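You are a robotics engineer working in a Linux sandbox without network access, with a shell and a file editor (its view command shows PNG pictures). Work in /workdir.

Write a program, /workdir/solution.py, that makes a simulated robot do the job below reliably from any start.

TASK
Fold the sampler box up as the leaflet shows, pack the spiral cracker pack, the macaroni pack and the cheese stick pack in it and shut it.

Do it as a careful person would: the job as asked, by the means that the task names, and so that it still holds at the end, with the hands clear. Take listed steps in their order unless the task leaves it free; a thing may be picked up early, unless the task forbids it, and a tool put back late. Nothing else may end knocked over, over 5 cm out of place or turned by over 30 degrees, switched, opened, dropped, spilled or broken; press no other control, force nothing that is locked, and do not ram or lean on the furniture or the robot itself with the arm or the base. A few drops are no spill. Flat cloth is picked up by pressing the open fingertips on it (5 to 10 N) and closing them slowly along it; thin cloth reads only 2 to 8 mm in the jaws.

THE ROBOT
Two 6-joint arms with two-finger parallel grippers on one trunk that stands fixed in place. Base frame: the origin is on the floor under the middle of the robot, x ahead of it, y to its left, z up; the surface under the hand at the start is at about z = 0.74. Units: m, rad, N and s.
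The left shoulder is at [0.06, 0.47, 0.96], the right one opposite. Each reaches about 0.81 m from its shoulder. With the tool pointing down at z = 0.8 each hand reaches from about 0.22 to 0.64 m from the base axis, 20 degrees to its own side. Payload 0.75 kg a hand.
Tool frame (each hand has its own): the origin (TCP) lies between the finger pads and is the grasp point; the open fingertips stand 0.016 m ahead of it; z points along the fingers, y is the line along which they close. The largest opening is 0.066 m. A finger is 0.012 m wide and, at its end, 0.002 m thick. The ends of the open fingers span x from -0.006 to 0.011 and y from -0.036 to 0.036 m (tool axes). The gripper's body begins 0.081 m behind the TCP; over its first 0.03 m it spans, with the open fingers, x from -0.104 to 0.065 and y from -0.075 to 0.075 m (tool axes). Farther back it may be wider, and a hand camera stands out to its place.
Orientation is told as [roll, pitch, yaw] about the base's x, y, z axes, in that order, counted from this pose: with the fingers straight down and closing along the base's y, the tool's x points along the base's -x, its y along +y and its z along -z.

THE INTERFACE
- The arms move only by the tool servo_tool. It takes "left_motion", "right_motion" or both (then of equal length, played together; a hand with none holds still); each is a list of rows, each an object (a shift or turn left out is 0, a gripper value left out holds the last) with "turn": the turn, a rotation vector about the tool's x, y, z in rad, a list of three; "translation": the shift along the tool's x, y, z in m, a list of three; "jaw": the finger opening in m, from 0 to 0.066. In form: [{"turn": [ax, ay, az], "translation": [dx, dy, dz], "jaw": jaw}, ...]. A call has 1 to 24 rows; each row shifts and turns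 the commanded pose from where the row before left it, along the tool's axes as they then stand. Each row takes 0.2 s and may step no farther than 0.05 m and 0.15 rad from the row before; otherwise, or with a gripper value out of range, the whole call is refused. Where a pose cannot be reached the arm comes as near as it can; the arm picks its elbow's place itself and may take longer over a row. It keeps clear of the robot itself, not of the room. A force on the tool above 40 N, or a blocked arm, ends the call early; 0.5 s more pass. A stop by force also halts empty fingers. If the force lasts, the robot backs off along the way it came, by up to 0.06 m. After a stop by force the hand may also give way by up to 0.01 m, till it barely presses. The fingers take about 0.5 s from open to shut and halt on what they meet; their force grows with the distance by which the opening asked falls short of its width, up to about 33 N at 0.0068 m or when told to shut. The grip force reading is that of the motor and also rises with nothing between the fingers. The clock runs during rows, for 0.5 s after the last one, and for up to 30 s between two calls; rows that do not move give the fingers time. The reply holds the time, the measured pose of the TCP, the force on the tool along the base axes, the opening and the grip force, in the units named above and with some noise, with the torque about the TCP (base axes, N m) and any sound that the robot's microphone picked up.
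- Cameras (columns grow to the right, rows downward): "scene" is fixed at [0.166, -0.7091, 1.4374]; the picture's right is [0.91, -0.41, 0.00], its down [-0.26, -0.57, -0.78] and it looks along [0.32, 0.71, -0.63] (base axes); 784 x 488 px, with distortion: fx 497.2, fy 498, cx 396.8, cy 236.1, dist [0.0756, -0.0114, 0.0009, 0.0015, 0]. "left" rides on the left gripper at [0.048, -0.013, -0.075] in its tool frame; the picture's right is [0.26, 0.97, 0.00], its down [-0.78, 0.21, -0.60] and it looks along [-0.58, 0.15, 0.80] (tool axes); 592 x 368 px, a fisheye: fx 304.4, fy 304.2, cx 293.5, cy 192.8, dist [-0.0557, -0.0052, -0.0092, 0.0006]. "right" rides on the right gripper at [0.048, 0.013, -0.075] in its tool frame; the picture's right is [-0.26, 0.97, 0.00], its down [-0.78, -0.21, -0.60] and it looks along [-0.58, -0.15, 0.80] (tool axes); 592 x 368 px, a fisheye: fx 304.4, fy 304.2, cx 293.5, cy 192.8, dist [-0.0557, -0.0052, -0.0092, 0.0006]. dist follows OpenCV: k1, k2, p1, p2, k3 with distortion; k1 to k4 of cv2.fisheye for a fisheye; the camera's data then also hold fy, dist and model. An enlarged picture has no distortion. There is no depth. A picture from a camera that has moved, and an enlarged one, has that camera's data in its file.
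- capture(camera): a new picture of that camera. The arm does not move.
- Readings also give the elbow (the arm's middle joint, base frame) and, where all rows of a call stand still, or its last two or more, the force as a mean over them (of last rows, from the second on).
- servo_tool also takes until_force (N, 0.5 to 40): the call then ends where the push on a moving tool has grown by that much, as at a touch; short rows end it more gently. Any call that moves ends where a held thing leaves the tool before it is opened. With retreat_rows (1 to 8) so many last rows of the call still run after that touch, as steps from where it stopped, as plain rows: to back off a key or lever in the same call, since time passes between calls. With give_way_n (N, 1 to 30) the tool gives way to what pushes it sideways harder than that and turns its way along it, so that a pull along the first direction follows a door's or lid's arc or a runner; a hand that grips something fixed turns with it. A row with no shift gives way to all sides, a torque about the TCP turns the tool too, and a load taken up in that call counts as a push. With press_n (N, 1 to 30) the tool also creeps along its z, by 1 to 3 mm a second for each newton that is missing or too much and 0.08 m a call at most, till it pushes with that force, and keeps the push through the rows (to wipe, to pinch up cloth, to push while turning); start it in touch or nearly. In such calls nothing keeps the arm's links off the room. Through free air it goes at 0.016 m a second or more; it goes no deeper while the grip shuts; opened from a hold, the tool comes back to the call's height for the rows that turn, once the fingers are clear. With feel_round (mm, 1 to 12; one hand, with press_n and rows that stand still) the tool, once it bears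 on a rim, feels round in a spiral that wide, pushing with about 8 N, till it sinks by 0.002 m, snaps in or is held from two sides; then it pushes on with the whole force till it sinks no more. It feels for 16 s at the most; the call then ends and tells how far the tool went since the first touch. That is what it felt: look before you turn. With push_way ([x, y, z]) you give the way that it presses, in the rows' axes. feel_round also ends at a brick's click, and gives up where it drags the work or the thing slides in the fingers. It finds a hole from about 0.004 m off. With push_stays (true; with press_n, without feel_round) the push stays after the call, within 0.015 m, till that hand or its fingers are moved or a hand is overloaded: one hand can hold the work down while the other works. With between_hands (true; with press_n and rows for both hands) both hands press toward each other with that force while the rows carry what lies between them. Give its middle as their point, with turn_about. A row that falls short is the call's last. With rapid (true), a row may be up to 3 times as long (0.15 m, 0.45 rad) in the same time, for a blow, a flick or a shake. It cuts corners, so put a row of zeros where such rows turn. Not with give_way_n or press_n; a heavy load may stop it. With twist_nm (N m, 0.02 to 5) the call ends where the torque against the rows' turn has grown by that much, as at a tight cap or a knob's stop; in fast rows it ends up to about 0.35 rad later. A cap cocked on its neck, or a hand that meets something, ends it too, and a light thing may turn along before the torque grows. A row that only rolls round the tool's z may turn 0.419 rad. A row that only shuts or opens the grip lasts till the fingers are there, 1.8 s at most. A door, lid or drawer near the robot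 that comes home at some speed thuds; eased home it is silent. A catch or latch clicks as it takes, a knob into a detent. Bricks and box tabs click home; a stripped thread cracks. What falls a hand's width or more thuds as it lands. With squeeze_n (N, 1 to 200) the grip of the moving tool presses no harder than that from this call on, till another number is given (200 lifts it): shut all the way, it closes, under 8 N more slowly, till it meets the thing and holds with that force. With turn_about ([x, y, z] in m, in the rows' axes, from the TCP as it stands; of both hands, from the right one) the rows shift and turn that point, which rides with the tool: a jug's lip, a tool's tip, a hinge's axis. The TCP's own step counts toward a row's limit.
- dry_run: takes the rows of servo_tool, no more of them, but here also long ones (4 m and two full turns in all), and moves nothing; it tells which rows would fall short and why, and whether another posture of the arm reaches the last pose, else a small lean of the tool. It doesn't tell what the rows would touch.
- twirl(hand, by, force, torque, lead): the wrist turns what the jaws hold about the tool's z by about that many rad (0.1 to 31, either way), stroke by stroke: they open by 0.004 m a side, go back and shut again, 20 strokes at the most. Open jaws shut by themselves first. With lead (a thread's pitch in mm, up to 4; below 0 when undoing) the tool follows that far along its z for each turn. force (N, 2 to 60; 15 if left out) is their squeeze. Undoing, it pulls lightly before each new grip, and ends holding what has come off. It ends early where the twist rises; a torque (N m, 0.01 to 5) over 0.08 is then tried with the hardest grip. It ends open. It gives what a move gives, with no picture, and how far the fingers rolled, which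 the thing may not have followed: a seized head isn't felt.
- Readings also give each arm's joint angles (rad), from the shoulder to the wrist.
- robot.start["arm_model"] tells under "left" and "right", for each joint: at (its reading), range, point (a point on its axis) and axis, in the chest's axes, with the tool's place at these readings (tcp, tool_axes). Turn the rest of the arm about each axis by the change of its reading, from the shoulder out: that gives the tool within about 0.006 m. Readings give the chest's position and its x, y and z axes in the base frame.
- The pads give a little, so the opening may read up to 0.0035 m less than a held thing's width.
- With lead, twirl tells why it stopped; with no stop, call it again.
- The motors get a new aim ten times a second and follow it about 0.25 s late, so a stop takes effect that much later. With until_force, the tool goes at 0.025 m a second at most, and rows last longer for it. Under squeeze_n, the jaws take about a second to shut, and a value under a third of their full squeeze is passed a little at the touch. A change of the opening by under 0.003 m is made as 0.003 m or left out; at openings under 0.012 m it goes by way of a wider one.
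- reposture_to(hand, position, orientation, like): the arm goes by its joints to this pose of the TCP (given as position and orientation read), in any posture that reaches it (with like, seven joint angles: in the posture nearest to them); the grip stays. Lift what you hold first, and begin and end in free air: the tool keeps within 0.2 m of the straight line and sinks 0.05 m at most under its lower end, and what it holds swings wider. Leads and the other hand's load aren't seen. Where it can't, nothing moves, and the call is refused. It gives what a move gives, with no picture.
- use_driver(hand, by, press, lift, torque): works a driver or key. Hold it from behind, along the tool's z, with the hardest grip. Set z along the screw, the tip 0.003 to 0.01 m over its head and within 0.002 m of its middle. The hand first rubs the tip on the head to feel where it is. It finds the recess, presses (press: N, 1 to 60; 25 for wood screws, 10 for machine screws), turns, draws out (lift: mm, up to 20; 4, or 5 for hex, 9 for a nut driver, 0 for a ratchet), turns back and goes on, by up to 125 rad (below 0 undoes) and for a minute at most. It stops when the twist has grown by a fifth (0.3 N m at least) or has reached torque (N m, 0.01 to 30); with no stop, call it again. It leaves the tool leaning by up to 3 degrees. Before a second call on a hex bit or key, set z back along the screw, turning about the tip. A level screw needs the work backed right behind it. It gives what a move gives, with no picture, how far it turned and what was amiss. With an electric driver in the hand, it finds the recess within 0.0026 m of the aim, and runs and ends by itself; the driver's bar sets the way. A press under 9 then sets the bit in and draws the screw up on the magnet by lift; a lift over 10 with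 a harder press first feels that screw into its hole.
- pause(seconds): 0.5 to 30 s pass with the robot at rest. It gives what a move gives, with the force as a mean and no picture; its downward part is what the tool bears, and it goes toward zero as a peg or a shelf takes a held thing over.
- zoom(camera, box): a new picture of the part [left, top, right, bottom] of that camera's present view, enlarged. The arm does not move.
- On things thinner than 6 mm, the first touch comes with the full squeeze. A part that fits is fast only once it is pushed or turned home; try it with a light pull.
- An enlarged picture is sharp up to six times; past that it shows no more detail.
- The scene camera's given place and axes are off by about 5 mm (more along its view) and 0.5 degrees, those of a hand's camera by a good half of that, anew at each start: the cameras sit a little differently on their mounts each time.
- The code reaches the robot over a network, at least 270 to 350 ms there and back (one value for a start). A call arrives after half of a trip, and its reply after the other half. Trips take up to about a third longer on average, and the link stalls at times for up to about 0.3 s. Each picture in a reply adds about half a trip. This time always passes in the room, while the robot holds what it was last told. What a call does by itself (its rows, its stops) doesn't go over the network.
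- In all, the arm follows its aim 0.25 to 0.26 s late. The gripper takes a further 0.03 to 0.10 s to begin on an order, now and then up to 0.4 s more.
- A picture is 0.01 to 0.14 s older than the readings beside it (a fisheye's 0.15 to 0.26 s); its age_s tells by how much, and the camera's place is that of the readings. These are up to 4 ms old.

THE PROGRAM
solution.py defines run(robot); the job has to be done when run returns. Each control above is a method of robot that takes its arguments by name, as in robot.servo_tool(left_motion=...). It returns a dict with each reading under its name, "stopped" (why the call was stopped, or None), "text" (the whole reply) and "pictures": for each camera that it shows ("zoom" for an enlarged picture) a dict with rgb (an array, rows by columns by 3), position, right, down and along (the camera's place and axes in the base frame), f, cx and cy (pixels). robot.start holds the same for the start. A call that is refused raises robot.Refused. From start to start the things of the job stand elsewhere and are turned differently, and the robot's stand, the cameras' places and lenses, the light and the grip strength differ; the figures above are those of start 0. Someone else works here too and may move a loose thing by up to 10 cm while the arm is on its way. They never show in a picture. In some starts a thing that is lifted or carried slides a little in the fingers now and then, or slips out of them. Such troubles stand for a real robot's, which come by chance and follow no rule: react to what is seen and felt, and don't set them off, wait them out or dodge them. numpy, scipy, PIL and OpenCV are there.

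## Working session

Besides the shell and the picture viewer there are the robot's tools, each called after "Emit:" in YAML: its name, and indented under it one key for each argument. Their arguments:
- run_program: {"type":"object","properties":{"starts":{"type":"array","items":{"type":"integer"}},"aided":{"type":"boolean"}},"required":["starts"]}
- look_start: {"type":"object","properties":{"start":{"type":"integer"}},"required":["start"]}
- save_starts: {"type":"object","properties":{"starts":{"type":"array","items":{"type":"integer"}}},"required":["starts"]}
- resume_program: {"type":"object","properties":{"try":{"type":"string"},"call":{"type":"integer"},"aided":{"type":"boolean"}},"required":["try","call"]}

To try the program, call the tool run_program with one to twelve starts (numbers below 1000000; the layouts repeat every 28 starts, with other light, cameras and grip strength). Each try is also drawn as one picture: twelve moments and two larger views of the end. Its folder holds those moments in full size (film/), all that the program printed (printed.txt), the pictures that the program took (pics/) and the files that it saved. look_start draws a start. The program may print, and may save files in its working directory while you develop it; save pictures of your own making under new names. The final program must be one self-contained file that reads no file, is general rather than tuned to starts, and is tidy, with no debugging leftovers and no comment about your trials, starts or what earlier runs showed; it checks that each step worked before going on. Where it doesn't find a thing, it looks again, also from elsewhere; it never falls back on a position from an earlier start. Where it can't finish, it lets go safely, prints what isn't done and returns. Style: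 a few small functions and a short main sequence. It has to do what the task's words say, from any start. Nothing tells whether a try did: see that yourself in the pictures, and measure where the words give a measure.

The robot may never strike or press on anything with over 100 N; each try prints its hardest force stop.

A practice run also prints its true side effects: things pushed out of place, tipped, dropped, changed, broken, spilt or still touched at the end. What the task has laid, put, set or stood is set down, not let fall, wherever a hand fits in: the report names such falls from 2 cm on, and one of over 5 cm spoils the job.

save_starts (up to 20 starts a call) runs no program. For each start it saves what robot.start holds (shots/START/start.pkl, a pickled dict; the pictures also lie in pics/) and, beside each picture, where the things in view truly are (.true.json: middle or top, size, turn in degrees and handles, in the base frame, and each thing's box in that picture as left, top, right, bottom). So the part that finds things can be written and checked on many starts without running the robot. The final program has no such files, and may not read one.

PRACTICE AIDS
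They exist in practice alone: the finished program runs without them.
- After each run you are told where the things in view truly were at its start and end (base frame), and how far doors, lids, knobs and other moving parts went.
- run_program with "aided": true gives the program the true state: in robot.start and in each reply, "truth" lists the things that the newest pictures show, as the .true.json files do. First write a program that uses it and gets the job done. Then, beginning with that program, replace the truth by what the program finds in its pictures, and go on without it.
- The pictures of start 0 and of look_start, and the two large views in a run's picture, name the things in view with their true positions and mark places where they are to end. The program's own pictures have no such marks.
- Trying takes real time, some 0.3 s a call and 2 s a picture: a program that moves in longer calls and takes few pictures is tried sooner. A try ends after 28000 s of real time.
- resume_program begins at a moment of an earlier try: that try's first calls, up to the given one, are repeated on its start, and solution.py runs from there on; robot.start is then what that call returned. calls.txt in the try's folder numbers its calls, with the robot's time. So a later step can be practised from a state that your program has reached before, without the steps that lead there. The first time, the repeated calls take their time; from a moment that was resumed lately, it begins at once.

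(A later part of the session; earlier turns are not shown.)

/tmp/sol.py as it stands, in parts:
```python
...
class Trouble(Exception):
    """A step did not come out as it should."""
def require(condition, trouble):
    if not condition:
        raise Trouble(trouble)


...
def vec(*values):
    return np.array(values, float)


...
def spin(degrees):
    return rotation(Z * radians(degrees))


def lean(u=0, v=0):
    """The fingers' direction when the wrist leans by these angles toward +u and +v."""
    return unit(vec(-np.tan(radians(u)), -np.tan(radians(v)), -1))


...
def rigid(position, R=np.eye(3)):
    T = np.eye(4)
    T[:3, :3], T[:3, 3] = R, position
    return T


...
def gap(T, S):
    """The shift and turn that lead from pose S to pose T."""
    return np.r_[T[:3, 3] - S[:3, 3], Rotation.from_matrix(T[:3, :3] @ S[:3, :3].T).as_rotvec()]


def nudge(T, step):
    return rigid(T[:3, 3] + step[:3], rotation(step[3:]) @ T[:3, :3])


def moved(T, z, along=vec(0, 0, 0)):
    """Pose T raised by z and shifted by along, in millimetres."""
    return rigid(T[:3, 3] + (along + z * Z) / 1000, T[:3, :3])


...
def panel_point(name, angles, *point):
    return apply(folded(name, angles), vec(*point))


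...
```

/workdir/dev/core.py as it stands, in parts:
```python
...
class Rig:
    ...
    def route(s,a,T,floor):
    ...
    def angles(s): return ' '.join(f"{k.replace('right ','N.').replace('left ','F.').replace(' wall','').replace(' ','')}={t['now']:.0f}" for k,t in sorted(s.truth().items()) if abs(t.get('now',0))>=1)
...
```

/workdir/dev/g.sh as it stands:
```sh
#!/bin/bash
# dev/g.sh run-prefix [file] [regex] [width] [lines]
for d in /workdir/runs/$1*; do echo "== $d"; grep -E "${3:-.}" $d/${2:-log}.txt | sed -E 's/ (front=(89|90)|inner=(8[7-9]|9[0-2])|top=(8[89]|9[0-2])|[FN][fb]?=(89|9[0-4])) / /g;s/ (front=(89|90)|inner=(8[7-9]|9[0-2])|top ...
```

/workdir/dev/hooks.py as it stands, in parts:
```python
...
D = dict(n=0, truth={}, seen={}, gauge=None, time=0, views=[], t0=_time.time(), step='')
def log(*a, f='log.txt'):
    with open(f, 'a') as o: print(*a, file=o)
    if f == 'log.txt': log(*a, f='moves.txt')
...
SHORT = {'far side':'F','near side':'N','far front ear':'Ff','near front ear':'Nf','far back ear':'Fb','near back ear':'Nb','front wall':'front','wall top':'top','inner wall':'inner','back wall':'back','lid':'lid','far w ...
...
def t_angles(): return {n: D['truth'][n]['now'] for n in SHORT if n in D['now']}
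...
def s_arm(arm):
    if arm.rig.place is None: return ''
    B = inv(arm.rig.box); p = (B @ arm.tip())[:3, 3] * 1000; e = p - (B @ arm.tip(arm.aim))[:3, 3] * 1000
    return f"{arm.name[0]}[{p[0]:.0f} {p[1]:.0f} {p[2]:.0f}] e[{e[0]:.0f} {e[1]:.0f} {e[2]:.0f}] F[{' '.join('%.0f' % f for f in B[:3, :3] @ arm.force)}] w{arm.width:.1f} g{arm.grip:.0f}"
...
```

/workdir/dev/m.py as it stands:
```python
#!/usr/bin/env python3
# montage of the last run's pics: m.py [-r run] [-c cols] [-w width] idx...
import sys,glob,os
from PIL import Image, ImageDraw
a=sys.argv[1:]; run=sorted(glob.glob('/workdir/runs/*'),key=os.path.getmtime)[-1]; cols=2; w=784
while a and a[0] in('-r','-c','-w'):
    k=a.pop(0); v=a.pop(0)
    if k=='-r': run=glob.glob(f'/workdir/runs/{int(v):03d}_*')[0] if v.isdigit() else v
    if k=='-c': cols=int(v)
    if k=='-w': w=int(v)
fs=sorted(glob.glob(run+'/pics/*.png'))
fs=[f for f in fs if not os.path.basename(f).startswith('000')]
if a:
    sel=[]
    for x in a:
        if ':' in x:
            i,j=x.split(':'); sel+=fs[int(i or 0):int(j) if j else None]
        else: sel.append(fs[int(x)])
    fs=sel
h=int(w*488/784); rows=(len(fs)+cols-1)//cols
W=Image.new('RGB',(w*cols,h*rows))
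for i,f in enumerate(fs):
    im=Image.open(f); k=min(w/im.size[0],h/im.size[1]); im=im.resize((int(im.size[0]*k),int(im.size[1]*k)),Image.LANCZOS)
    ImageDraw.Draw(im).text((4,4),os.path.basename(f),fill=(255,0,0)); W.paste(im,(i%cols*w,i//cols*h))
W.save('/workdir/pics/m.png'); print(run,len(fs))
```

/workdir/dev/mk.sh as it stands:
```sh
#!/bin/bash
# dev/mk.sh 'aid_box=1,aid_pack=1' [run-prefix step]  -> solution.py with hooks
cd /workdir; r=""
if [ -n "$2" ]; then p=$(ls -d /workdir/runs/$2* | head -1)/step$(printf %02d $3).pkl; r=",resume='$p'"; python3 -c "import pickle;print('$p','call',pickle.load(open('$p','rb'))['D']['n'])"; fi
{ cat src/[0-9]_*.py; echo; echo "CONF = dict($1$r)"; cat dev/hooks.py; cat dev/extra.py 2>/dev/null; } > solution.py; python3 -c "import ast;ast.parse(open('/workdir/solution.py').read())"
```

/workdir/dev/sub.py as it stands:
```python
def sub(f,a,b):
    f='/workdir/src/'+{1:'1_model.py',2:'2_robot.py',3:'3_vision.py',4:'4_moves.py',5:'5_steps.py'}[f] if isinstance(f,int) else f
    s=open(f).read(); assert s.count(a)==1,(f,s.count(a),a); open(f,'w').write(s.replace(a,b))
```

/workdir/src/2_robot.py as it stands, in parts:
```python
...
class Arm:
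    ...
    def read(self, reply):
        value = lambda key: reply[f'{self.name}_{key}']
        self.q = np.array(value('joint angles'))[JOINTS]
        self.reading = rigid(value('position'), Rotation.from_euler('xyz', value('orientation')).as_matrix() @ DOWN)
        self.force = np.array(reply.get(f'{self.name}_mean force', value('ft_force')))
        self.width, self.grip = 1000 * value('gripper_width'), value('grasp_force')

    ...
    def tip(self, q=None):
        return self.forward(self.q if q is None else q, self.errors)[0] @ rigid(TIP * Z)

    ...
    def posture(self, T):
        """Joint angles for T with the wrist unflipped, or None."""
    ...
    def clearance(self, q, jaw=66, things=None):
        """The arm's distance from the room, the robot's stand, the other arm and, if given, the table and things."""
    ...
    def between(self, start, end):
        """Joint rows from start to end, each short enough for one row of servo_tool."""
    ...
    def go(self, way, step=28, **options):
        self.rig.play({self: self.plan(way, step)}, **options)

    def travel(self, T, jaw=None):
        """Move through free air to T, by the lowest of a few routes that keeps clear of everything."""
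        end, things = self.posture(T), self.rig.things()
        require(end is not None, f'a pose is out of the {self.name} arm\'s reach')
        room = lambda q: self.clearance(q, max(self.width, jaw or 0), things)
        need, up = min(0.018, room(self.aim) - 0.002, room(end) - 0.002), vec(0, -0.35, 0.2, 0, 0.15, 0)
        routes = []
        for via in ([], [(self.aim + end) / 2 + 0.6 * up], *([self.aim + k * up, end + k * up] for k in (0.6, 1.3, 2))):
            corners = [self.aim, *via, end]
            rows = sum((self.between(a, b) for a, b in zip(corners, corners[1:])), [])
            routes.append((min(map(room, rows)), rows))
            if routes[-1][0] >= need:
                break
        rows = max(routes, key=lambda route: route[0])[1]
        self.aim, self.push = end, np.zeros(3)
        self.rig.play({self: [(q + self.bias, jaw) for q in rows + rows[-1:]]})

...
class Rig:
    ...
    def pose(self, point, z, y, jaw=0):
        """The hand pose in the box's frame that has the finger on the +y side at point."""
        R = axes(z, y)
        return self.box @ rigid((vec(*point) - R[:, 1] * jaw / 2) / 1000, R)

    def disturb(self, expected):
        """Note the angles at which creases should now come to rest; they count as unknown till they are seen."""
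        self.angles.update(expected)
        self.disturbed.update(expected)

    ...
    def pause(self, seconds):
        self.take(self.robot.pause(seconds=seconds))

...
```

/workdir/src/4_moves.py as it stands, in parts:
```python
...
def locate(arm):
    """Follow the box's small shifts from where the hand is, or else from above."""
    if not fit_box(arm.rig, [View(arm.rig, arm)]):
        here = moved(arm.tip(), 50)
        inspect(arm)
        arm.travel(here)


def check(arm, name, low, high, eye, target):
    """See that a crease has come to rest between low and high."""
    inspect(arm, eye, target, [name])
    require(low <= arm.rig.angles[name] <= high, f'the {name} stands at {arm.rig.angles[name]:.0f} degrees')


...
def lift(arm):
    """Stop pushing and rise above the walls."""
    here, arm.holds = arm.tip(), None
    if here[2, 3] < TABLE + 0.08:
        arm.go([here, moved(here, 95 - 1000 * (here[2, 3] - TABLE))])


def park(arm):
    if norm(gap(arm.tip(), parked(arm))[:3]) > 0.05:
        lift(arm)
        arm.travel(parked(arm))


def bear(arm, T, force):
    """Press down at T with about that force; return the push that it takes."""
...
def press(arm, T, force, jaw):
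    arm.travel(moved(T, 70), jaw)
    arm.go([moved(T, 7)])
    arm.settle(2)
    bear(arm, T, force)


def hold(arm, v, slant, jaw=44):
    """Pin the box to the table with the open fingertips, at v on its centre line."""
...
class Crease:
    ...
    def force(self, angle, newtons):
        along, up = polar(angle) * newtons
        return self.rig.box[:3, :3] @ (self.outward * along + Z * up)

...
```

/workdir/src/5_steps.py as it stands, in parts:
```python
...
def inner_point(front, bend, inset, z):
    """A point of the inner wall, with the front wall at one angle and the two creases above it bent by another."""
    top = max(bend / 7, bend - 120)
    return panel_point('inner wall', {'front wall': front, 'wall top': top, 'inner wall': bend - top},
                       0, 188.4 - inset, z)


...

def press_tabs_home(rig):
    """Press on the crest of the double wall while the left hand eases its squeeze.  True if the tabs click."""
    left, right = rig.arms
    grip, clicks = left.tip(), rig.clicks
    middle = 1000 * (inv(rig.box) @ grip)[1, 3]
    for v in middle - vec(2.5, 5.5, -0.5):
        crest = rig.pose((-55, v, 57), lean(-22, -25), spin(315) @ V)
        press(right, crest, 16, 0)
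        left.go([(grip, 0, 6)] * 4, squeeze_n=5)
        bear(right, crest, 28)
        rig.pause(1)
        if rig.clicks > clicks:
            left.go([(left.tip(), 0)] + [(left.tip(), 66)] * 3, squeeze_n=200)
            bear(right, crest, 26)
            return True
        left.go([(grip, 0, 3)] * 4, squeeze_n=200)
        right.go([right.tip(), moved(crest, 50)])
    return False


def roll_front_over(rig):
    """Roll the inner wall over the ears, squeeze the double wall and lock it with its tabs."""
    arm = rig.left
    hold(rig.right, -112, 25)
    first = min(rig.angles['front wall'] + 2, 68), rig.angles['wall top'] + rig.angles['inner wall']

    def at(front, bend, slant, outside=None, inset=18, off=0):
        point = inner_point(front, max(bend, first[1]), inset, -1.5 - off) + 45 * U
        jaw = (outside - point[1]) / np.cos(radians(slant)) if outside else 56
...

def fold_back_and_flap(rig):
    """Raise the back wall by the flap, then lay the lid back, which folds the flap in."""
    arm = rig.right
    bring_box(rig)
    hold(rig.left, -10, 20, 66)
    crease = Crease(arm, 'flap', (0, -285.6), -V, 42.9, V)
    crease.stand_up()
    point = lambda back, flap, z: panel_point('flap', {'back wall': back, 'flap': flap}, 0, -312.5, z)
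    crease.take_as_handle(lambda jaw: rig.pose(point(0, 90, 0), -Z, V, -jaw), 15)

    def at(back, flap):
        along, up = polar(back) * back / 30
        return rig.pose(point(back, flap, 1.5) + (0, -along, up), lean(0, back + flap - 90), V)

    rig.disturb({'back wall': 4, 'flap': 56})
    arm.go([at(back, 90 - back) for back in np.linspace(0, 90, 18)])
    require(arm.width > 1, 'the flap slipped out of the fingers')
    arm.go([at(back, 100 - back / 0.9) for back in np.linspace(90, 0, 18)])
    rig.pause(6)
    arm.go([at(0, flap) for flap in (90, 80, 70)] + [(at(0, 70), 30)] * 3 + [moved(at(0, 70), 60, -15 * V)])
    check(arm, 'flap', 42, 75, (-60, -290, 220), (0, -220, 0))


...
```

```bash
cd /workdir; dev/g.sh 057; awk '/^9 roll/{p=1} /^10 /{p=0} p' runs/057*/moves.txt | head -34 | sed -E 's/roll_front_over/rfo/g;s/press_tabs_home/pth/;s/ (F|N|Fb|Nb|Ff|Nf)=9[0-5]//g' | cut -c1-150
```

```text
== /workdir/runs/057_start0
9 roll inner wall over @285 t=665 real=467 Fb=93 top=2 inner=31 (393,36,0.1)
 TROUBLE 327 tabs do not click home roll_front_over:1316 | Nf=90 front=52 top=40 inner=74
 fit 332 inspect:774<<module> ok (392,32,2.1) err [-4.1 -1.2 0.8] 
 fit 332 inspect:781<<module> ok (392,32,2.1) err [-4.1 -1.2 0.8] front=49/52 top=35?/40 inner=75?/74
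 TROUBLE 350 tabs do not click home roll_front_over:1316 | Ff=96 Nf=96 front=52 top=10 inner=74
 fit 355 inspect:774<<module> ok (402,20,-0.9) err [2.7 -0.2 -0.7] 
 fit 355 inspect:781<<module> ok (402,20,-0.9) err [2.9 -0.2 -0.7] front=49/52 top=30?/10 inner=75?/74
STOPPED 378 row 1 steps farther than a row can; nothing moved
9 roll the inner wall over @285 t=665 real=467 top=2 inner=31 (393,36,0.1)
286 travel:375<rfo l[45 161 115] e[0 -1 1] F[-5 1 0] w56.1 g0 | front=49 top=2 inner=31 (393,36,0.1) 
  fit 287 locate:789<rfo ok (394,35,-0.2) err [ 0.9 -0.7 -0.3] 
288 rfo:1300<traced l[46 164 67] e[1 1 2] F[1 -0 2] w56.1 g0 | front=49 top=2 inner=31 (393,36,0.1) 
289 rfo:1302<traced l[49 68 44] e[4 -0 5] F[-5 5 5] w37.0 g0 | front=91 top=16 inner=92 (393,36,-0.0) 
291 rfo:1305<traced l[51 77 31] e[6 -2 11] F[-4 4 8] w12.5 g28 r[-1 -111 4] e[-0 0 0] F[2 3 30] w43.8 g0 | front=91 top=33 inner=132 (393,36,-0.0) 
291 rfo:1305<traced l[51 77 31] e[6 -2 11] F[-4 4 8] w12.5 g28 | front=91 top=33 inner=132 (393,36,-0.0) 
292 rfo:1308<traced l[51 76 33] e[-0 -0 2] F[-4 4 -1] w10.8 g22 | front=91 top=42 inner=129 (393,36,-0.0) 
293 rfo:1308<traced l[51 77 33] e[0 1 0] F[-3 3 -1] w8.8 g33 | front=91 top=50 inner=126 (393,36,-0.0) 
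294 lift:878<rfo r[0 -117 90] e[1 -5 -5] F[-0 0 -4] w43.8 g0 | front=91 top=55 inner=123 back=-1 (394,33,0.1) 
295 travel:375<press r[-53 73 120] e[2 -2 -7] F[-3 -7 -0] w0.0 g25 | front=91 top=57 inner=122 back=-1 (394,32,0.2) 
296 press:901<pth r[-54 72 60] e[1 -3 -4] F[-0 1 4] w0.0 g26 | front=91 top=57 inner=122 back=-2 (395,33,-0.0) 
297 settle:385<press r[-53 75 65] e[2 -0 1] F[-2 -7 2] w0.0 g26 | front=91 top=58 inner=122 back=-2 (394,32,0.2) 
298 settle:385<press r[-53 75 64] e[2 1 -0] F[3 4 -1] w0.0 g25 | front=91 top=58 inner=122 back=-2 (394,32,0.2) 
299 bear:890<press r[-54 76 58] e[1 1 1] F[-5 -7 19] w0.0 g25 | front=90 top=58 inner=121 back=-2 (394,33,0.1) 
300 pth:1275<rfo l[51 79 30] e[-1 2 -3] F[0 1 8] w8.8 g7 | front=90 top=60 inner=119 back=-1 (395,34,0.8) 
301 bear:890<pth r[-52 76 55] e[3 1 -2] F[0 4 34] w0.0 g26 | front=90 top=70 inner=110 back=-2 (395,34,0.8) 
303 pth:1282<rfo l[51 79 29] e[-0 2 -4] F[-5 5 -7] w8.1 g33 | front=90 top=71 inner=109 back=-2 (395,35,0.8) 
304 pth:1283<rfo r[-54 71 96] e[1 -4 -11] F[-0 -0 -3] w0.0 g26 | front=90 top=69 inner=111 (396,36,0.8) 
305 travel:375<press r[-55 69 116] e[0 -3 -11] F[0 0 -3] w0.0 g25 | front=90 top=69 inner=111 (396,35,0.8) 
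306 press:901<pth r[-54 67 57] e[1 -4 -7] F[-1 -1 3] w0.0 g26 | front=90 top=68 inner=112 (396,35,0.7) 
307 settle:385<press r[-51 71 62] e[4 -1 -2] F[0 -2 -3] w0.0 g26 | front=90 top=68 inner=112 (396,35,0.8) 
308 settle:385<press r[-55 73 63] e[0 2 -1] F[1 3 -2] w0.0 g25 | front=90 top=68 inner=112 (396,35,0.7) 
309 bear:890<press r[-56 73 57] e[-1 2 0] F[1 -0 13] w0.0 g26 | front=90 top=68 inner=112 (397,35,1.1) 
310 bear:895<press r[-56 73 57] e[-1 1 -0] F[0 -1 19] w0.0 g26 | front=90 top=68 inner=112 (397,35,0.9) 
311 pth:1275<rfo l[53 80 29] e[1 3 -4] F[5 -3 7] w8.8 g7 | front=90 top=68 inner=111 (397,35,1.1) 
312 bear:890<pth r[-56 74 57] e[-1 2 -0] F[2 6 29] w0.0 g25 | front=90 top=70 inner=110 back=-1 (397,36,1.1) 
314 pth:1282<rfo l[52 80 30] e[-0 2 -3] F[-2 3 -6] w8.1 g33 | front=90 top=70 inner=110 back=-1 (396,36,1.1) 
315 pth:1283<rfo r[-56 74 105] e[-1 2 -2] F[-0 0 -4] w0.0 g25 | front=90 top=69 inner=111 (397,35,1.0) 
316 travel:375<press r[-58 80 126] e[-3 3 -1] F[0 -1 -2] w0.0 g25 | front=90 top=69 inner=111 (397,35,1.0) 
317 press:901<pth r[-59 80 66] e[-4 3 2] F[1 1 2] w0.0 g25 | front=90 top=69 inner=111 (397,35,1.0) 
318 settle:385<press r[-54 77 64] e[1 -0 -0] F[0 1 2] w0.0 g25 | front=90 top=69 inner=111 (397,35,1.0) 
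319 bear:890<press r[-54 77 56] e[1 -1 -1] F[1 3 13] w0.0 g26 | front=90 top=68 inner=112 (397,34,1.0) 
320 bear:895<press r[-54 78 56] e[1 -0 -1] F[-2 -2 17] w0.0 g26 | front=90 top=68 inner=112 (397,34,1.0) 
```

```bash
cd /workdir && awk '/^9 roll/{p=1} /^10 /{p=0} p' runs/057*/moves.txt | tail -n +35 | sed -E 's/roll_front_over/rfo/g;s/press_tabs_home/pth/;s/ (F|N|Fb|Nb|Ff|Nf)=9[0-5]//g' | grep -v "settle\|travel\|fit" | cut -c1-150 | sed -n '1,22p;38,60p'; tail -3 runs/057*/calls.txt; cat runs/057*/printed.txt | tail -3
```

```text
321 pth:1275<rfo l[52 79 29] e[0 2 -5] F[2 -2 8] w8.8 g6 | front=90 top=68 inner=112 (397,35,1.4) 
322 bear:890<pth r[-53 78 56] e[2 0 -1] F[-2 -2 29] w0.0 g26 | front=90 top=68 inner=112 (397,35,1.4) 
324 pth:1282<rfo l[52 79 28] e[-0 2 -6] F[-3 2 -6] w8.1 g33 | front=90 top=69 inner=111 (397,35,1.4) 
325 pth:1283<rfo r[-55 77 102] e[0 -1 -5] F[-0 1 -3] w0.0 g26 | front=90 top=69 inner=111 (397,34,1.3) 
327 rfo:1315<traced l[51 93 95] e[-1 -0 -4] F[-1 -1 -2] w66.0 g0 | front=52 top=40 inner=74 (396,33,1.3) 
  TROUBLE 327 the tabs do not click home rfo:1316 | front=52 top=40 inner=74
328 withdraw:1429<<module> l[51 91 97] e[0 -2 2] F[-7 5 -0] w66.0 g0 | front=52 top=40 inner=74 (396,33,1.2) 
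329 withdraw:1430<<module> l[57 92 131] e[-2 -1 -3] F[1 -1 -2] w66.0 g0 | front=52 top=40 inner=74 (396,33,1.2) 
335 press:901<hold r[-1 -114 12] e[-1 -2 2] F[-2 -2 2] w44.4 g0 | (396,33,1.4) 
338 bear:890<press r[1 -111 4] e[1 1 1] F[3 1 26] w44.4 g0 | Ff=89 (396,34,1.5) 
341 rfo:1300<traced l[43 109 62] e[-2 -3 1] F[1 -0 2] w56.1 g0 | Ff=89 front=52 top=40 inner=74 (396,34,1.4) 
342 rfo:1302<traced l[48 74 43] e[3 6 4] F[-10 12 5] w46.2 g30 | Ff=96 Nf=96 front=65 top=-7 inner=125 (398,33,0.8) 
343 rfo:1305<traced l[46 74 31] e[1 -4 11] F[-8 8 10] w48.0 g32 | Ff=96 Nf=96 front=68 top=10 inner=110 (399,32,0.4) 
344 rfo:1308<traced l[46 74 33] e[-0 -1 2] F[-5 5 0] w48.0 g32 | Ff=96 Nf=96 front=68 top=10 inner=109 (399,32,0.4) 
345 rfo:1308<traced l[46 73 33] e[-0 -1 0] F[-7 6 1] w48.0 g33 | Ff=96 Nf=96 front=68 top=10 inner=109 (399,32,0.4) 
346 rfo:1308<traced l[46 74 31] e[-0 1 -2] F[-7 7 4] w48.0 g33 | Ff=96 Nf=96 front=68 top=10 inner=110 (399,32,0.4) 
347 rfo:1308<traced l[45 74 31] e[-0 -0 1] F[-6 6 5] w48.0 g33 | Ff=96 Nf=96 front=68 top=10 inner=110 (399,32,0.4) 
348 lift:878<rfo r[2 -115 93] e[3 -2 -2] F[-0 -1 -3] w44.4 g0 | Ff=96 Nf=96 front=68 top=10 inner=110 (399,32,0.4) 
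350 rfo:1315<traced l[44 89 98] e[-2 -1 -3] F[1 -1 -3] w66.0 g0 | Ff=96 Nf=96 front=52 top=10 inner=74 (399,20,-0.2) 
  TROUBLE 350 the tabs do not click home rfo:1316 | Ff=96 Nf=96 front=52 top=10 inner=74
351 withdraw:1429<<module> l[43 87 99] e[-1 -1 1] F[-4 4 -0] w66.0 g0 | Ff=96 Nf=96 front=52 top=10 inner=74 (399,20,-0.2) 
352 withdraw:1430<<module> l[50 86 135] e[-2 -3 -2] F[1 -1 -3] w66.0 g0 | Ff=96 Nf=96 front=52 top=10 inner=74 (399,20,-0.2) 
376 854.9 s servo_tool
377 856.7 s pause
378 858.3 s servo_tool
stopped row 1 steps farther than a row can; nothing moved
```

```bash
cd /workdir && python3 - <<'E'
import sys; sys.path.insert(0,'dev')
from sub import sub
sub(2,"""        step = gap(inv(self.command) @ T, np.eye(4)).tolist()
        self.command, self.sent = T, q
        return {'translation': step[:3], 'turn': step[3:], **({} if jaw is None else {'jaw': float(jaw) / 1000})}
""","""        step = gap(inv(self.command) @ T, np.eye(4))
        step /= max(1, norm(step[:3]) / 0.049, norm(step[3:]) / 0.148)
        self.command, self.sent = self.command @ nudge(np.eye(4), step), q
        row = {'translation': step[:3].tolist(), 'turn': step[3:].tolist()}
        return row if jaw is None else {**row, 'jaw': float(jaw) / 1000}
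""")
sub(5,"""        rig.pause(1)
        if rig.clicks > clicks:
""","""        for jaw in (13, 0, 14, 0):
            if rig.clicks == clicks:
                left.go([(grip, jaw, 3)] * 8, squeeze_n=6)
        if rig.clicks > clicks:
""")
E
dev/mk.sh 'aid_box=1,aid_pack=1,stop=1' 056_start0 9
```

```text
/workdir/runs/056_start0/step09.pkl call 285
```

Emit:
resume_program:
  try: "runs/056_start0"
  call: 285
  aided: true

```text
start 0: the program ran to its end; ended at 761 s after 50 calls; force stops 1, the hardest at 40 N; side effects: sampler front is still touched; sampler roll is still touched; sampler inner is still touched; picture: runs/058_start0/film.png
truly, at the start (base frame, m): sampler box middle [0.502, 0.015, 0.741], turned 178.0 degrees; spiral cracker pack middle [0.637, 0.355, 0.754], turned -7.0 degrees; sampler box inside top [0.502, 0.014, 0.743], turned 178.0 degrees; macaroni pack middle [0.499, 0.334, 0.754], turned 33.0 degrees; cheese stick pack middle [0.508, -0.405, 0.754], turned -83.0 degrees; sampler box right back ear middle [0.387, -0.088, 0.741], turned to 0.0 degrees (shut 90.0, open 0.0); sampler box right lid wing middle [0.395, -0.194, 0.741], turned to 0.0 degrees (shut 90.0, open 0.0); sampler box right side middle [0.39, 0.018, 0.741], turned to 0.0 degrees (shut 90.0, open 0.0); sampler box inner wall middle [0.506, 0.18, 0.741], turned to -0.0 degrees (shut 90.0, open 0.0); sampler box right front ear middle [0.393, 0.126, 0.741], turned to -0.0 degrees (shut 90.0, open 0.0); sampler box wall top middle [0.506, 0.152, 0.741], turned to -0.0 degrees (shut 90.0, open 0.0); sampler box back wall middle [0.499, -0.092, 0.741], turned to -0.0 degrees (shut 90.0, open 0.0); sampler box front wall middle [0.505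, 0.123, 0.741], turned to -0.0 degrees (shut 90.0, open 0.0); sampler box lid middle [0.496, -0.194, 0.741], turned to 0.0 degrees (shut 90.0, open 0.0); sampler box lid flap middle [0.494, -0.291, 0.741], turned to 0.0 degrees (shut 90.0, open 0.0); sampler box leaflet middle [0.689, -0.097, 0.89], turned -91.0 degrees
truly, at the end (base frame, m): sampler box middle [0.377, 0.004, 0.771], turned -172.0 degrees; spiral cracker pack middle [0.637, 0.355, 0.754], turned -7.0 degrees; sampler box inside top [0.378, 0.002, 0.772], turned -172.0 degrees; macaroni pack middle [0.499, 0.334, 0.754], turned 33.0 degrees; cheese stick pack middle [0.508, -0.405, 0.754], turned -83.0 degrees; sampler box left front ear middle [0.427, 0.09, 0.777], turned to 90.0 degrees (shut 90.0, open 0.0); sampler box right front ear middle [0.32, 0.075, 0.81], turned to 90.0 degrees (shut 90.0, open 0.0); sampler box wall top middle [0.382, 0.083, 0.821], turned to 60.2 degrees (shut 90.0, open 0.0); sampler box inner wall middle [0.375, 0.079, 0.798], turned to 119.3 degrees (shut 90.0, open 0.0); sampler box front wall middle [0.373, 0.085, 0.795], turned to 90.5 degrees (shut 90.0, open 0.0); sampler box left side middle [0.466, 0.016, 0.77], turned to 91.6 degrees (shut 90.0, open 0.0); sampler box right side middle [0.303, -0.006, 0.821], turned to 91.6 degrees (shut 90.0, open 0.0); sampler box left back ear middle [0.449, -0.064, 0.778], turned to 92.9 degrees (shut 90.0, open 0.0); sampler box right back ear middle [0.341, -0.079, 0.812], turned to 93.0 degrees (shut 90.0, open 0.0); sampler box back wall middle [0.392, -0.103, 0.773], turned to 2.3 degrees (shut 90.0, open 0.0); sampler box lid middle [0.408, -0.203, 0.778], turned to 1.0 degrees (shut 90.0, open 0.0)
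truly, parts that move: sampler box right back ear turns from 90 (shut) to 0 (open) degrees: 0 at the start, 0 to 93.1 on the way, 93 at the end; sampler box right lid wing turns from 90 (shut) to 0 (open) degrees: 0 at the start, 0 to 0.4 on the way, 0.3 at the end; sampler box right side turns from 90 (shut) to 0 (open) degrees: 0 at the start, 0 to 91.9 on the way, 91.6 at the end; sampler box inner wall turns from 90 (shut) to 0 (open) degrees: -0 at the start, -0 to 131.8 on the way, 119.3 at the end; sampler box right front ear turns from 90 (shut) to 0 (open) degrees: -0 at the start, -0 to 94.1 on the way, 90 at the end; sampler box wall top turns from 90 (shut) to 0 (open) degrees: -0 at the start, -0 to 60.2 on the way, 60.2 at the end; sampler box back wall turns from 90 (shut) to 0 (open) degrees: -0 at the start, -1.7 to 2.3 on the way, 2.3 at the end; sampler box front wall turns from 90 (shut) to 0 (open) degrees: -0 at the start, -0 to 90.7 on the way, 90.5 at the end
stopped
```

```bash
cd /workdir; dev/g.sh 058; awk '/^9 roll/{p=1} /^10 /{p=0} p' runs/058*/moves.txt | grep -v "settle\|travel\|fit" | tail -n +8| head -30 | sed -E 's/roll_front_over/rfo/g;s/press_tabs_home/pth/;s/ (Fb|Nb|Ff|Nf)=9[0-5]//g' | cut -c1-150
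```

```text
== /workdir/runs/058_start0
9 roll inner wall over @285 t=665 real=1 Fb=93 front=49 inner=31 (393,36,0.1)
 TROUBLE 335 stopped in row 4 (right hand): force on tool passed its limit at 40 N (the readings are from after stop); commanded pose is now measured one travel:377<park:886<roll_front_over:1317 | Nf=
STOPPED 335 
294 lift:880<rfo r[-1 -116 88] e[1 -6 -7] F[-0 -0 -4] w43.8 g0 | F=92 N=92 front=91 inner=123 back=-1 (395,34,0.1) 
296 press:903<pth r[-55 72 59] e[0 -3 -5] F[-0 -1 4] w0.0 g25 | F=92 N=92 front=91 inner=122 back=-2 (395,34,0.3) 
300 bear:892<press r[-54 74 57] e[1 -1 0] F[-2 -5 16] w0.0 g24 | F=92 N=92 front=90 inner=121 back=-2 (395,34,0.2) 
301 pth:1277<rfo l[53 78 31] e[1 1 -2] F[-4 4 7] w8.8 g7 | F=92 N=92 front=90 inner=120 back=-2 (395,34,0.3) 
302 bear:892<pth r[-53 74 56] e[2 -1 -1] F[-0 1 29] w0.0 g25 | F=92 N=92 front=90 inner=112 back=-2 (395,34,0.2) 
303 pth:1281<rfo l[52 79 27] e[1 1 -5] F[4 -3 -0] w13.6 g3 | F=92 N=92 front=89 inner=97 (397,35,1.0) 
304 pth:1281<rfo l[52 79 28] e[0 1 -5] F[1 -1 -0] w13.2 g6 | F=92 N=92 front=89 inner=97 (397,36,1.0) 
305 pth:1281<rfo l[50 78 28] e[-1 1 -5] F[2 -2 -3] w13.6 g5 | F=92 N=92 front=89 inner=96 (397,36,1.0) 
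306 pth:1281<rfo l[51 78 29] e[-1 0 -4] F[3 -2 0] w13.6 g5 | F=92 N=92 front=89 inner=96 (397,36,1.0) 
307 pth:1286<rfo l[51 78 28] e[-1 1 -4] F[4 -2 -0] w11.9 g32 | F=92 N=92 front=89 inner=99 (397,35,1.0) 
308 pth:1287<rfo r[-52 71 100] e[3 -4 -7] F[0 1 -4] w0.0 g24 | F=92 N=92 front=90 inner=111 (396,35,0.2) 
310 press:903<pth r[-53 70 65] e[2 -2 1] F[0 0 1] w0.0 g25 | F=92 N=92 front=90 inner=111 (397,35,0.2) 
313 bear:892<press r[-54 71 57] e[1 -1 -0] F[3 5 13] w0.0 g25 | F=92 N=92 front=90 inner=111 (397,35,0.3) 
314 bear:897<press r[-54 71 56] e[1 -1 -1] F[0 -1 17] w0.0 g25 | F=92 N=92 front=90 inner=111 (397,35,0.4) 
315 pth:1277<rfo l[52 80 28] e[0 2 -4] F[5 -3 6] w8.8 g7 | F=92 N=92 front=90 inner=111 (397,35,0.8) 
316 bear:892<pth r[-55 72 56] e[0 0 -1] F[-1 -2 30] w0.0 g25 | F=92 N=92 front=90 inner=110 back=-1 (397,36,1.0) 
317 pth:1281<rfo l[50 80 27] e[-2 2 -5] F[2 -1 -3] w12.8 g0 | F=92 N=92 front=90 inner=107 back=-1 (397,37,1.2) 
318 pth:1281<rfo l[50 80 27] e[-2 3 -5] F[-1 2 -1] w9.7 g16 | F=92 N=92 front=90 inner=108 back=-1 (397,36,0.7) 
319 pth:1281<rfo l[50 80 28] e[-2 2 -5] F[2 -1 -3] w13.6 g0 | F=92 N=92 front=90 inner=107 back=-1 (397,36,0.7) 
320 pth:1281<rfo l[50 80 27] e[-2 3 -5] F[-1 2 -0] w9.5 g15 | F=92 N=92 front=90 inner=108 back=-1 (396,36,0.7) 
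321 pth:1286<rfo l[50 81 27] e[-2 3 -5] F[-2 3 -0] w8.1 g30 | F=92 N=92 front=90 inner=110 back=-1 (396,36,0.7) 
322 pth:1287<rfo r[-56 71 101] e[-1 -1 -6] F[0 1 -3] w0.0 g25 | F=92 N=92 front=90 inner=111 (397,36,0.4) 
324 press:903<pth r[-56 80 64] e[-1 1 0] F[1 1 2] w0.0 g25 | F=92 N=92 front=90 inner=112 (397,36,0.4) 
325 bear:892<press r[-56 80 58] e[-1 2 1] F[0 2 12] w0.0 g25 | F=92 N=92 front=90 inner=112 (398,35,0.8) 
326 bear:897<press r[-56 80 56] e[-1 2 -1] F[2 3 18] w0.0 g26 | F=92 N=92 front=90 inner=112 (398,35,0.8) 
327 pth:1277<rfo l[51 81 28] e[-1 3 -4] F[2 -1 6] w8.8 g8 | F=92 N=92 front=90 inner=112 (398,36,1.2) 
328 bear:892<pth r[-56 80 55] e[-1 2 -2] F[0 2 29] w0.0 g26 | F=92 N=92 front=90 inner=112 back=-1 (398,36,1.4) 
329 pth:1281<rfo l[50 80 27] e[-1 3 -5] F[-2 2 -2] w13.0 g0 | F=92 N=92 front=90 inner=104 (399,36,1.6) 
330 pth:1281<rfo l[50 80 27] e[-2 2 -5] F[-0 0 -0] w11.4 g5 | F=92 N=92 front=90 inner=104 (398,36,1.4) 
331 pth:1281<rfo l[51 79 29] e[-1 1 -3] F[0 -0 -2] w14.5 g0 | F=92 N=92 front=90 inner=104 (398,36,1.4) 
```

```bash
cd /workdir && cat > dev/extra.py <<'E'
def fine(rig, tag):
    a = t_angles(); t = D['truth'].get('inner wall', {})
    log('  X', D['n'], tag, *[f"{SHORT[n]}={a[n]:.1f}" for n in ('front wall', 'wall top', 'inner wall', 'far side', 'near side', 'far front ear', 'near front ear') if n in a], 'clicks', rig.clicks, s_arm(rig.left), s_arm(rig.right))
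def press_tabs_home(rig):
    left, right = rig.arms
    grip = left.tip(); middle = 1000 * (inv(rig.box) @ grip)[1, 3]
    crest = rig.pose((-55, middle - 2.5, 57), lean(-22, -25), spin(315) @ V)
    press(right, crest, 16, 0); rig.robot.capture(camera='right'); rig.robot.capture(camera='left'); fine(rig, 'pressed')
    if 'wall top' not in D['now']: rig.robot.capture(camera='right')
    left.go([(grip, 0, 6)] * 4, squeeze_n=5); fine(rig, 'light')
    p = bear(right, crest, 28); fine(rig, '28')
    rig.pause(5); fine(rig, 'wait')
    left.go([(grip, 0, 6)] * 4, squeeze_n=1); fine(rig, 'sq1')
    rig.pause(5); fine(rig, 'wait')
    right.go([(crest, None, p + 5)]); fine(rig, '34')
    rig.pause(5); fine(rig, 'wait')
    left.go([(grip, 0, 14)] * 6, squeeze_n=10); fine(rig, 'left down')
    left.go([(grip, 0, 22)] * 6, squeeze_n=16); fine(rig, 'left down')
    rig.robot.capture(camera='left')
    left.go([(left.tip(), 0, 0)] * 2 + [(left.tip(), 14, 0)] * 4); fine(rig, 'open')
    rig.pause(8); fine(rig, 'wait')
    rig.robot.capture(camera='left')
    raise SystemError
E
dev/mk.sh 'aid_box=1,aid_pack=1,stop=1' 056_start0 9
```

```text
/workdir/runs/056_start0/step09.pkl call 285
```

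Emit:
resume_program:
  try: "runs/056_start0"
  call: 285
  aided: true

```text
start 0: the program ran to its end; ended at 736 s after 30 calls; force stops 0; side effects: sampler roll is still touched; picture: runs/059_start0/film.png
truly, at the start (base frame, m): sampler box middle [0.502, 0.015, 0.741], turned 178.0 degrees; spiral cracker pack middle [0.637, 0.355, 0.754], turned -7.0 degrees; sampler box inside top [0.502, 0.014, 0.743], turned 178.0 degrees; macaroni pack middle [0.499, 0.334, 0.754], turned 33.0 degrees; cheese stick pack middle [0.508, -0.405, 0.754], turned -83.0 degrees; sampler box right back ear middle [0.387, -0.088, 0.741], turned to 0.0 degrees (shut 90.0, open 0.0); sampler box right lid wing middle [0.395, -0.194, 0.741], turned to 0.0 degrees (shut 90.0, open 0.0); sampler box right side middle [0.39, 0.018, 0.741], turned to 0.0 degrees (shut 90.0, open 0.0); sampler box inner wall middle [0.506, 0.18, 0.741], turned to -0.0 degrees (shut 90.0, open 0.0); sampler box right front ear middle [0.393, 0.126, 0.741], turned to -0.0 degrees (shut 90.0, open 0.0); sampler box wall top middle [0.506, 0.152, 0.741], turned to -0.0 degrees (shut 90.0, open 0.0); sampler box back wall middle [0.499, -0.092, 0.741], turned to -0.0 degrees (shut 90.0, open 0.0); sampler box front wall middle [0.505, 0.123, 0.741], turned to -0.0 degrees (shut 90.0, open 0.0); sampler box lid middle [0.496, -0.194, 0.741], turned to 0.0 degrees (shut 90.0, open 0.0); sampler box lid flap middle [0.494, -0.291, 0.741], turned to 0.0 degrees (shut 90.0, open 0.0); sampler box leaflet middle [0.689, -0.097, 0.89], turned -91.0 degrees
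truly, at the end (base frame, m): sampler box middle [0.388, 0.039, 0.742], turned -179.0 degrees; spiral cracker pack middle [0.637, 0.355, 0.754], turned -7.0 degrees; sampler box inside top [0.388, 0.037, 0.744], turned -179.0 degrees; macaroni pack middle [0.499, 0.334, 0.754], turned 33.0 degrees; cheese stick pack middle [0.508, -0.405, 0.754], turned -83.0 degrees; sampler box right front ear middle [0.33, 0.116, 0.766], turned to 89.7 degrees (shut 90.0, open 0.0); sampler box inner wall middle [0.387, 0.114, 0.767], turned to 86.5 degrees (shut 90.0, open 0.0); sampler box front wall middle [0.387, 0.12, 0.767], turned to 90.2 degrees (shut 90.0, open 0.0); sampler box wall top middle [0.387, 0.117, 0.792], turned to 94.0 degrees (shut 90.0, open 0.0); sampler box right side middle [0.303, 0.037, 0.768], turned to 91.5 degrees (shut 90.0, open 0.0); sampler box left side middle [0.474, 0.041, 0.768], turned to 91.5 degrees (shut 90.0, open 0.0); sampler box right back ear middle [0.333, -0.039, 0.767], turned to 93.0 degrees (shut 90.0, open 0.0); sampler box left back ear middle [0.447, -0.037, 0.767], turned to 93.1 degrees (shut 90.0, open 0.0); sampler box back wall middle [0.391, -0.068, 0.742], turned to -0.7 degrees (shut 90.0, open 0.0); sampler box lid middle [0.393, -0.17, 0.742], turned to 0.0 degrees (shut 90.0, open 0.0); sampler box right lid wing middle [0.291, -0.176, 0.742], turned to 0.3 degrees (shut 90.0, open 0.0)
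truly, parts that move: sampler box right back ear turns from 90 (shut) to 0 (open) degrees: 0 at the start, 0 to 93.1 on the way, 93 at the end; sampler box right lid wing turns from 90 (shut) to 0 (open) degrees: 0 at the start, 0 to 0.4 on the way, 0.3 at the end; sampler box right side turns from 90 (shut) to 0 (open) degrees: 0 at the start, 0 to 91.9 on the way, 91.5 at the end; sampler box inner wall turns from 90 (shut) to 0 (open) degrees: -0 at the start, -0 to 132.1 on the way, 86.5 at the end; sampler box right front ear turns from 90 (shut) to 0 (open) degrees: -0 at the start, -0 to 94 on the way, 89.7 at the end; sampler box wall top turns from 90 (shut) to 0 (open) degrees: -0 at the start, -0 to 94 on the way, 94 at the end; sampler box back wall turns from 90 (shut) to 0 (open) degrees: -0 at the start, -1.3 to -0 on the way, -0.7 at the end; sampler box front wall turns from 90 (shut) to 0 (open) degrees: -0 at the start, -0 to 90.7 on the way, 90.2 at the end
stopped
```

```bash
cd /workdir; grep -E "X|TROU|!" runs/059*/log.txt | cut -c1-230; python3 dev/m.py -c 2 -w 592 1:5
```

```text
  X 302 pressed front=90.5 top=58.5 inner=120.9 F=91.8 N=91.8 Nf=90.0 clicks 0 l[51 79 30] e[1 2 -1] F[-3 3 5] w7.9 g33 r[-56 76 58] e[-1 -1 1] F[-2 -6 17] w0.0 g0
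  X 303 light front=90.5 top=60.6 inner=118.9 F=91.8 N=91.8 Nf=90.0 clicks 0 l[51 79 29] e[1 -0 -1] F[-4 3 9] w8.8 g7 r[-56 76 58] e[-1 -1 1] F[-0 -2 17] w0.0 g0
  X 304 28 front=90.1 top=68.4 inner=111.6 F=91.7 N=91.7 Nf=89.7 clicks 0 l[52 80 29] e[1 1 -1] F[-2 2 8] w8.8 g7 r[-56 76 56] e[-1 -0 -1] F[2 3 28] w0.0 g0
  X 305 wait front=89.9 top=70.4 inner=109.7 F=91.7 N=91.7 Nf=89.6 clicks 0 l[52 79 28] e[1 1 -2] F[-3 2 8] w8.8 g8 r[-56 76 56] e[-1 -0 -1] F[1 2 28] w0.0 g0
  X 306 sq1 front=89.9 top=70.5 inner=109.3 F=91.7 N=91.7 Nf=89.6 clicks 0 l[51 80 25] e[0 1 -5] F[-1 0 6] w9.2 g3 r[-56 76 56] e[-1 -0 -1] F[1 2 29] w0.0 g0
  X 307 wait front=89.9 top=70.8 inner=108.8 F=91.7 N=91.7 Nf=89.6 clicks 0 l[51 80 24] e[0 1 -6] F[0 -1 5] w9.5 g3 r[-56 76 57] e[-1 -0 -0] F[1 2 28] w0.0 g0
  X 308 34 front=89.9 top=71.0 inner=108.6 F=91.7 N=91.7 Nf=89.6 clicks 0 l[51 80 24] e[0 1 -6] F[1 -1 2] w9.5 g3 r[-56 77 57] e[-1 1 -0] F[-1 -1 35] w0.0 g0
  X 309 wait front=89.8 top=71.5 inner=107.9 F=91.7 N=91.7 Nf=89.6 clicks 0 l[50 80 24] e[-0 1 -6] F[0 -1 5] w9.5 g4 r[-56 76 55] e[-1 -0 -2] F[-1 -3 34] w0.0 g0
  X 310 left down front=90.4 top=93.2 inner=87.4 F=91.5 N=91.5 Nf=89.9 clicks 2 l[48 81 17] e[-2 2 -13] F[6 -7 11] w9.0 g9 r[-56 75 54] e[-1 -1 -3] F[-0 -0 31] w0.0 g0
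  X 311 left down front=90.4 top=93.8 inner=86.7 F=91.5 N=91.5 Nf=89.9 clicks 2 l[48 82 14] e[-3 3 -16] F[6 -8 19] w8.8 g16 r[-56 75 54] e[-1 -1 -3] F[-0 0 32] w0.0 g0
  X 313 open front=90.2 top=94.0 inner=86.5 F=91.5 N=91.5 Nf=89.7 clicks 2 l[48 81 15] e[-0 -1 0] F[-1 1 -3] w13.6 g0 r[-56 75 54] e[-1 -1 -3] F[-1 -2 33] w0.0 g0
  X 314 wait front=90.2 top=94.0 inner=86.5 F=91.5 N=91.5 Nf=89.7 clicks 2 l[49 81 16] e[1 -1 2] F[-1 0 -2] w13.6 g0 r[-56 75 54] e[-1 -1 -3] F[-1 -1 34] w0.0 g0
/workdir/runs/059_start0 4
```

View /workdir/pics/m.png

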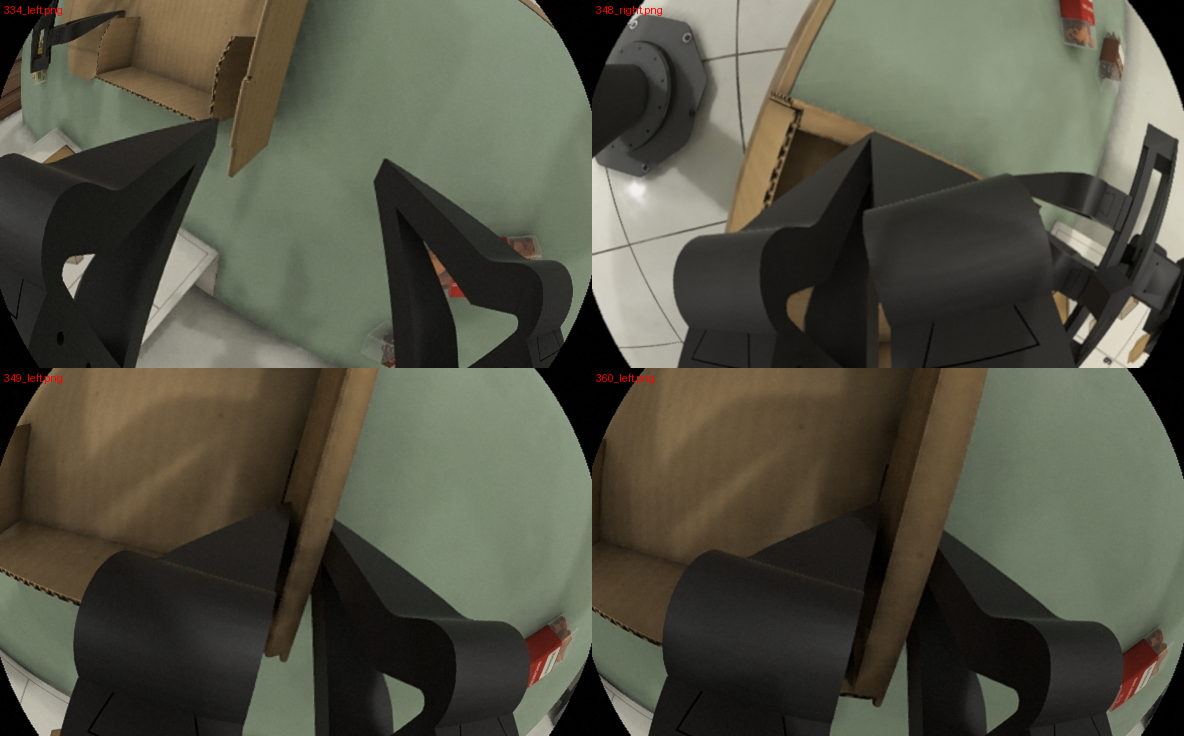

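```bash
cd /workdir && python3 - <<'E'
import sys; sys.path.insert(0,'dev')
from sub import sub
s=open('src/2_robot.py').read()
a=s.index('    def travel(self, T, jaw=None):'); b=s.index("        self.aim, self.push = end, np.zeros(3)")
sub(2,s[a:b],'''    def travel(self, T, jaw=None):
        """Move through free air to T, by that one of a few routes which keeps best clear of everything."""
        end, things, up, routes = self.posture(T), self.rig.things(), vec(0, -0.35, 0.2, 0, 0.15, 0), []
        require(end is not None, f'a pose is out of the {self.name} arm\\'s reach')
        for via in ([], [(self.aim + end) / 2 + 0.6 * up], *([self.aim + k * up, end + k * up] for k in (0.6, 1.3, 2))):
            corners = [self.aim, *via, end]
            rows = sum((self.between(a, b) for a, b in zip(corners, corners[1:])), [])
            risk = sum(max(0, 0.02 - self.clearance(q, max(self.width, jaw or 0), things)) ** 2 for q in rows[:-1])
            routes.append((risk + 2e-6 * len(rows), rows))
            if risk < 1e-5:
                break
        rows = min(routes, key=lambda route: route[0])[1]
''')
s=open('src/5_steps.py').read()
a=s.index("def press_tabs_home(rig):"); b=s.index("def fold_back_and_flap(rig):")
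sub(5,s[a:b],'''def press_tabs_home(rig, offset):
    """Press on the crest of the double wall and pull it down with the squeezing hand.  True if the tabs click."""
    left, right = rig.arms
    grip, clicks = left.tip(), rig.clicks
    crest = rig.pose((-55, 1000 * (inv(rig.box) @ grip)[1, 3] + offset, 57), lean(-22, -25), spin(315) @ V)
    press(right, crest, 16, 0)
    left.go([(grip, 0, 6)] * 4, squeeze_n=5)
    push = bear(right, crest, 26)
    right.go([(crest, None, push + np.clip(32 - right.force[2], 0, 6))])
    for squeeze, pull in ((10, 14), (16, 21), (22, 25)):
        left.go([(grip, 0, pull)] * 6, squeeze_n=squeeze)
        if rig.clicks > clicks:
            break
    here = left.tip()
    left.go([(here, 0)] + [(here, 66 * (rig.clicks > clicks))] * 3, squeeze_n=200)
    right.go([right.tip(), crest @ rigid(-0.09 * Z)])
    return rig.clicks > clicks


def roll_front_over(rig):
    """Roll the inner wall over the ears, squeeze the double wall and lock it with its tabs."""
    arm = rig.left
    hold(rig.right, -112, 25)

    def inside(front, bend, slant, outside=None, inset=18, off=0):
        point = inner_point(front, bend, inset, -1.5 - off) + 45 * U
        jaw = (outside - point[1]) / np.cos(radians(slant)) if outside else 56
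        return rig.pose(point, lean(0, slant), V, -jaw), jaw

    def outside(front, off=0):
        return rig.pose(panel_point('front wall', {'front wall': front}, 45, 124, -off), lean(0, 25), V, 66), 66

    if rig.angles['wall top'] + rig.angles['inner wall'] < 65:
        way = [inside(52, 32, 25, off=14), inside(52, 32, 25), inside(70, 48, 25), inside(85, 70, 25),
               inside(90, 90, 25, 98), inside(90, 105, 25, 90)]
    else:
        way = [outside(50, 10), outside(55), outside(75), outside(91)]
    arm.travel(moved(way[0][0], 50), way[0][1])
    locate(arm)
    rig.disturb({'front wall': 50, 'wall top': 34, 'inner wall': 75})
    arm.go(way + [inside(90, 120, 22, 85)], 12)
    wall = rig.pose((45, 83.5, 20), lean(10, 0), V, 10)
    arm.go([inside(90, 135, 18, 84, 16), inside(90, 150, 12, 84, 14), inside(90, 165, 5, 84, 14), (wall, 12)] +
           [(wall, 0)] * 3, 5, squeeze_n=200)
    for _ in range(4):
        arm.go([(arm.tip(), 0, 3)] * 6)
        if arm.width < 10.5:
            break
    lift(rig.right)
    locked = arm.width < 14 and any(press_tabs_home(rig, offset) for offset in (-2.5, -5, 0))
    park(rig.right)
    if not locked:
        arm.go([(arm.tip(), jaw) for jaw in (20, 35, 50, 66, 66)] + [moved(arm.tip(), 70, 15 * V)])
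        raise Trouble('the tabs do not click home')
    rig.angles.update({'front wall': 89, 'wall top': 89, 'inner wall': 91})
    rig.disturbed -= {'wall top', 'inner wall'}
    check(arm, 'front wall', 84, 96, (0, 20, 230), (0, 30, 0))


''')
E
cat > dev/extra.py <<'E'
_pth = press_tabs_home; _cnt = [0]
def press_tabs_home(rig, offset):
    _cnt[0] += 1
    if _cnt[0] <= 3: rig.pause(2); return False
    return _pth(rig, offset)
E
python3 dev/fake2.py 0 | cut -c1-150; dev/mk.sh 'aid_box=1,aid_pack=1' 056_start0 9
```

```text
START 0
    place [0.387 0.034 0.   ] edge 0.305
    put the spiral cracker pack in | lift:878<look<find_pack llim=0.069
  robot 881s calls 301 pics 59 cpu 7s
/workdir/runs/056_start0/step09.pkl call 285
```

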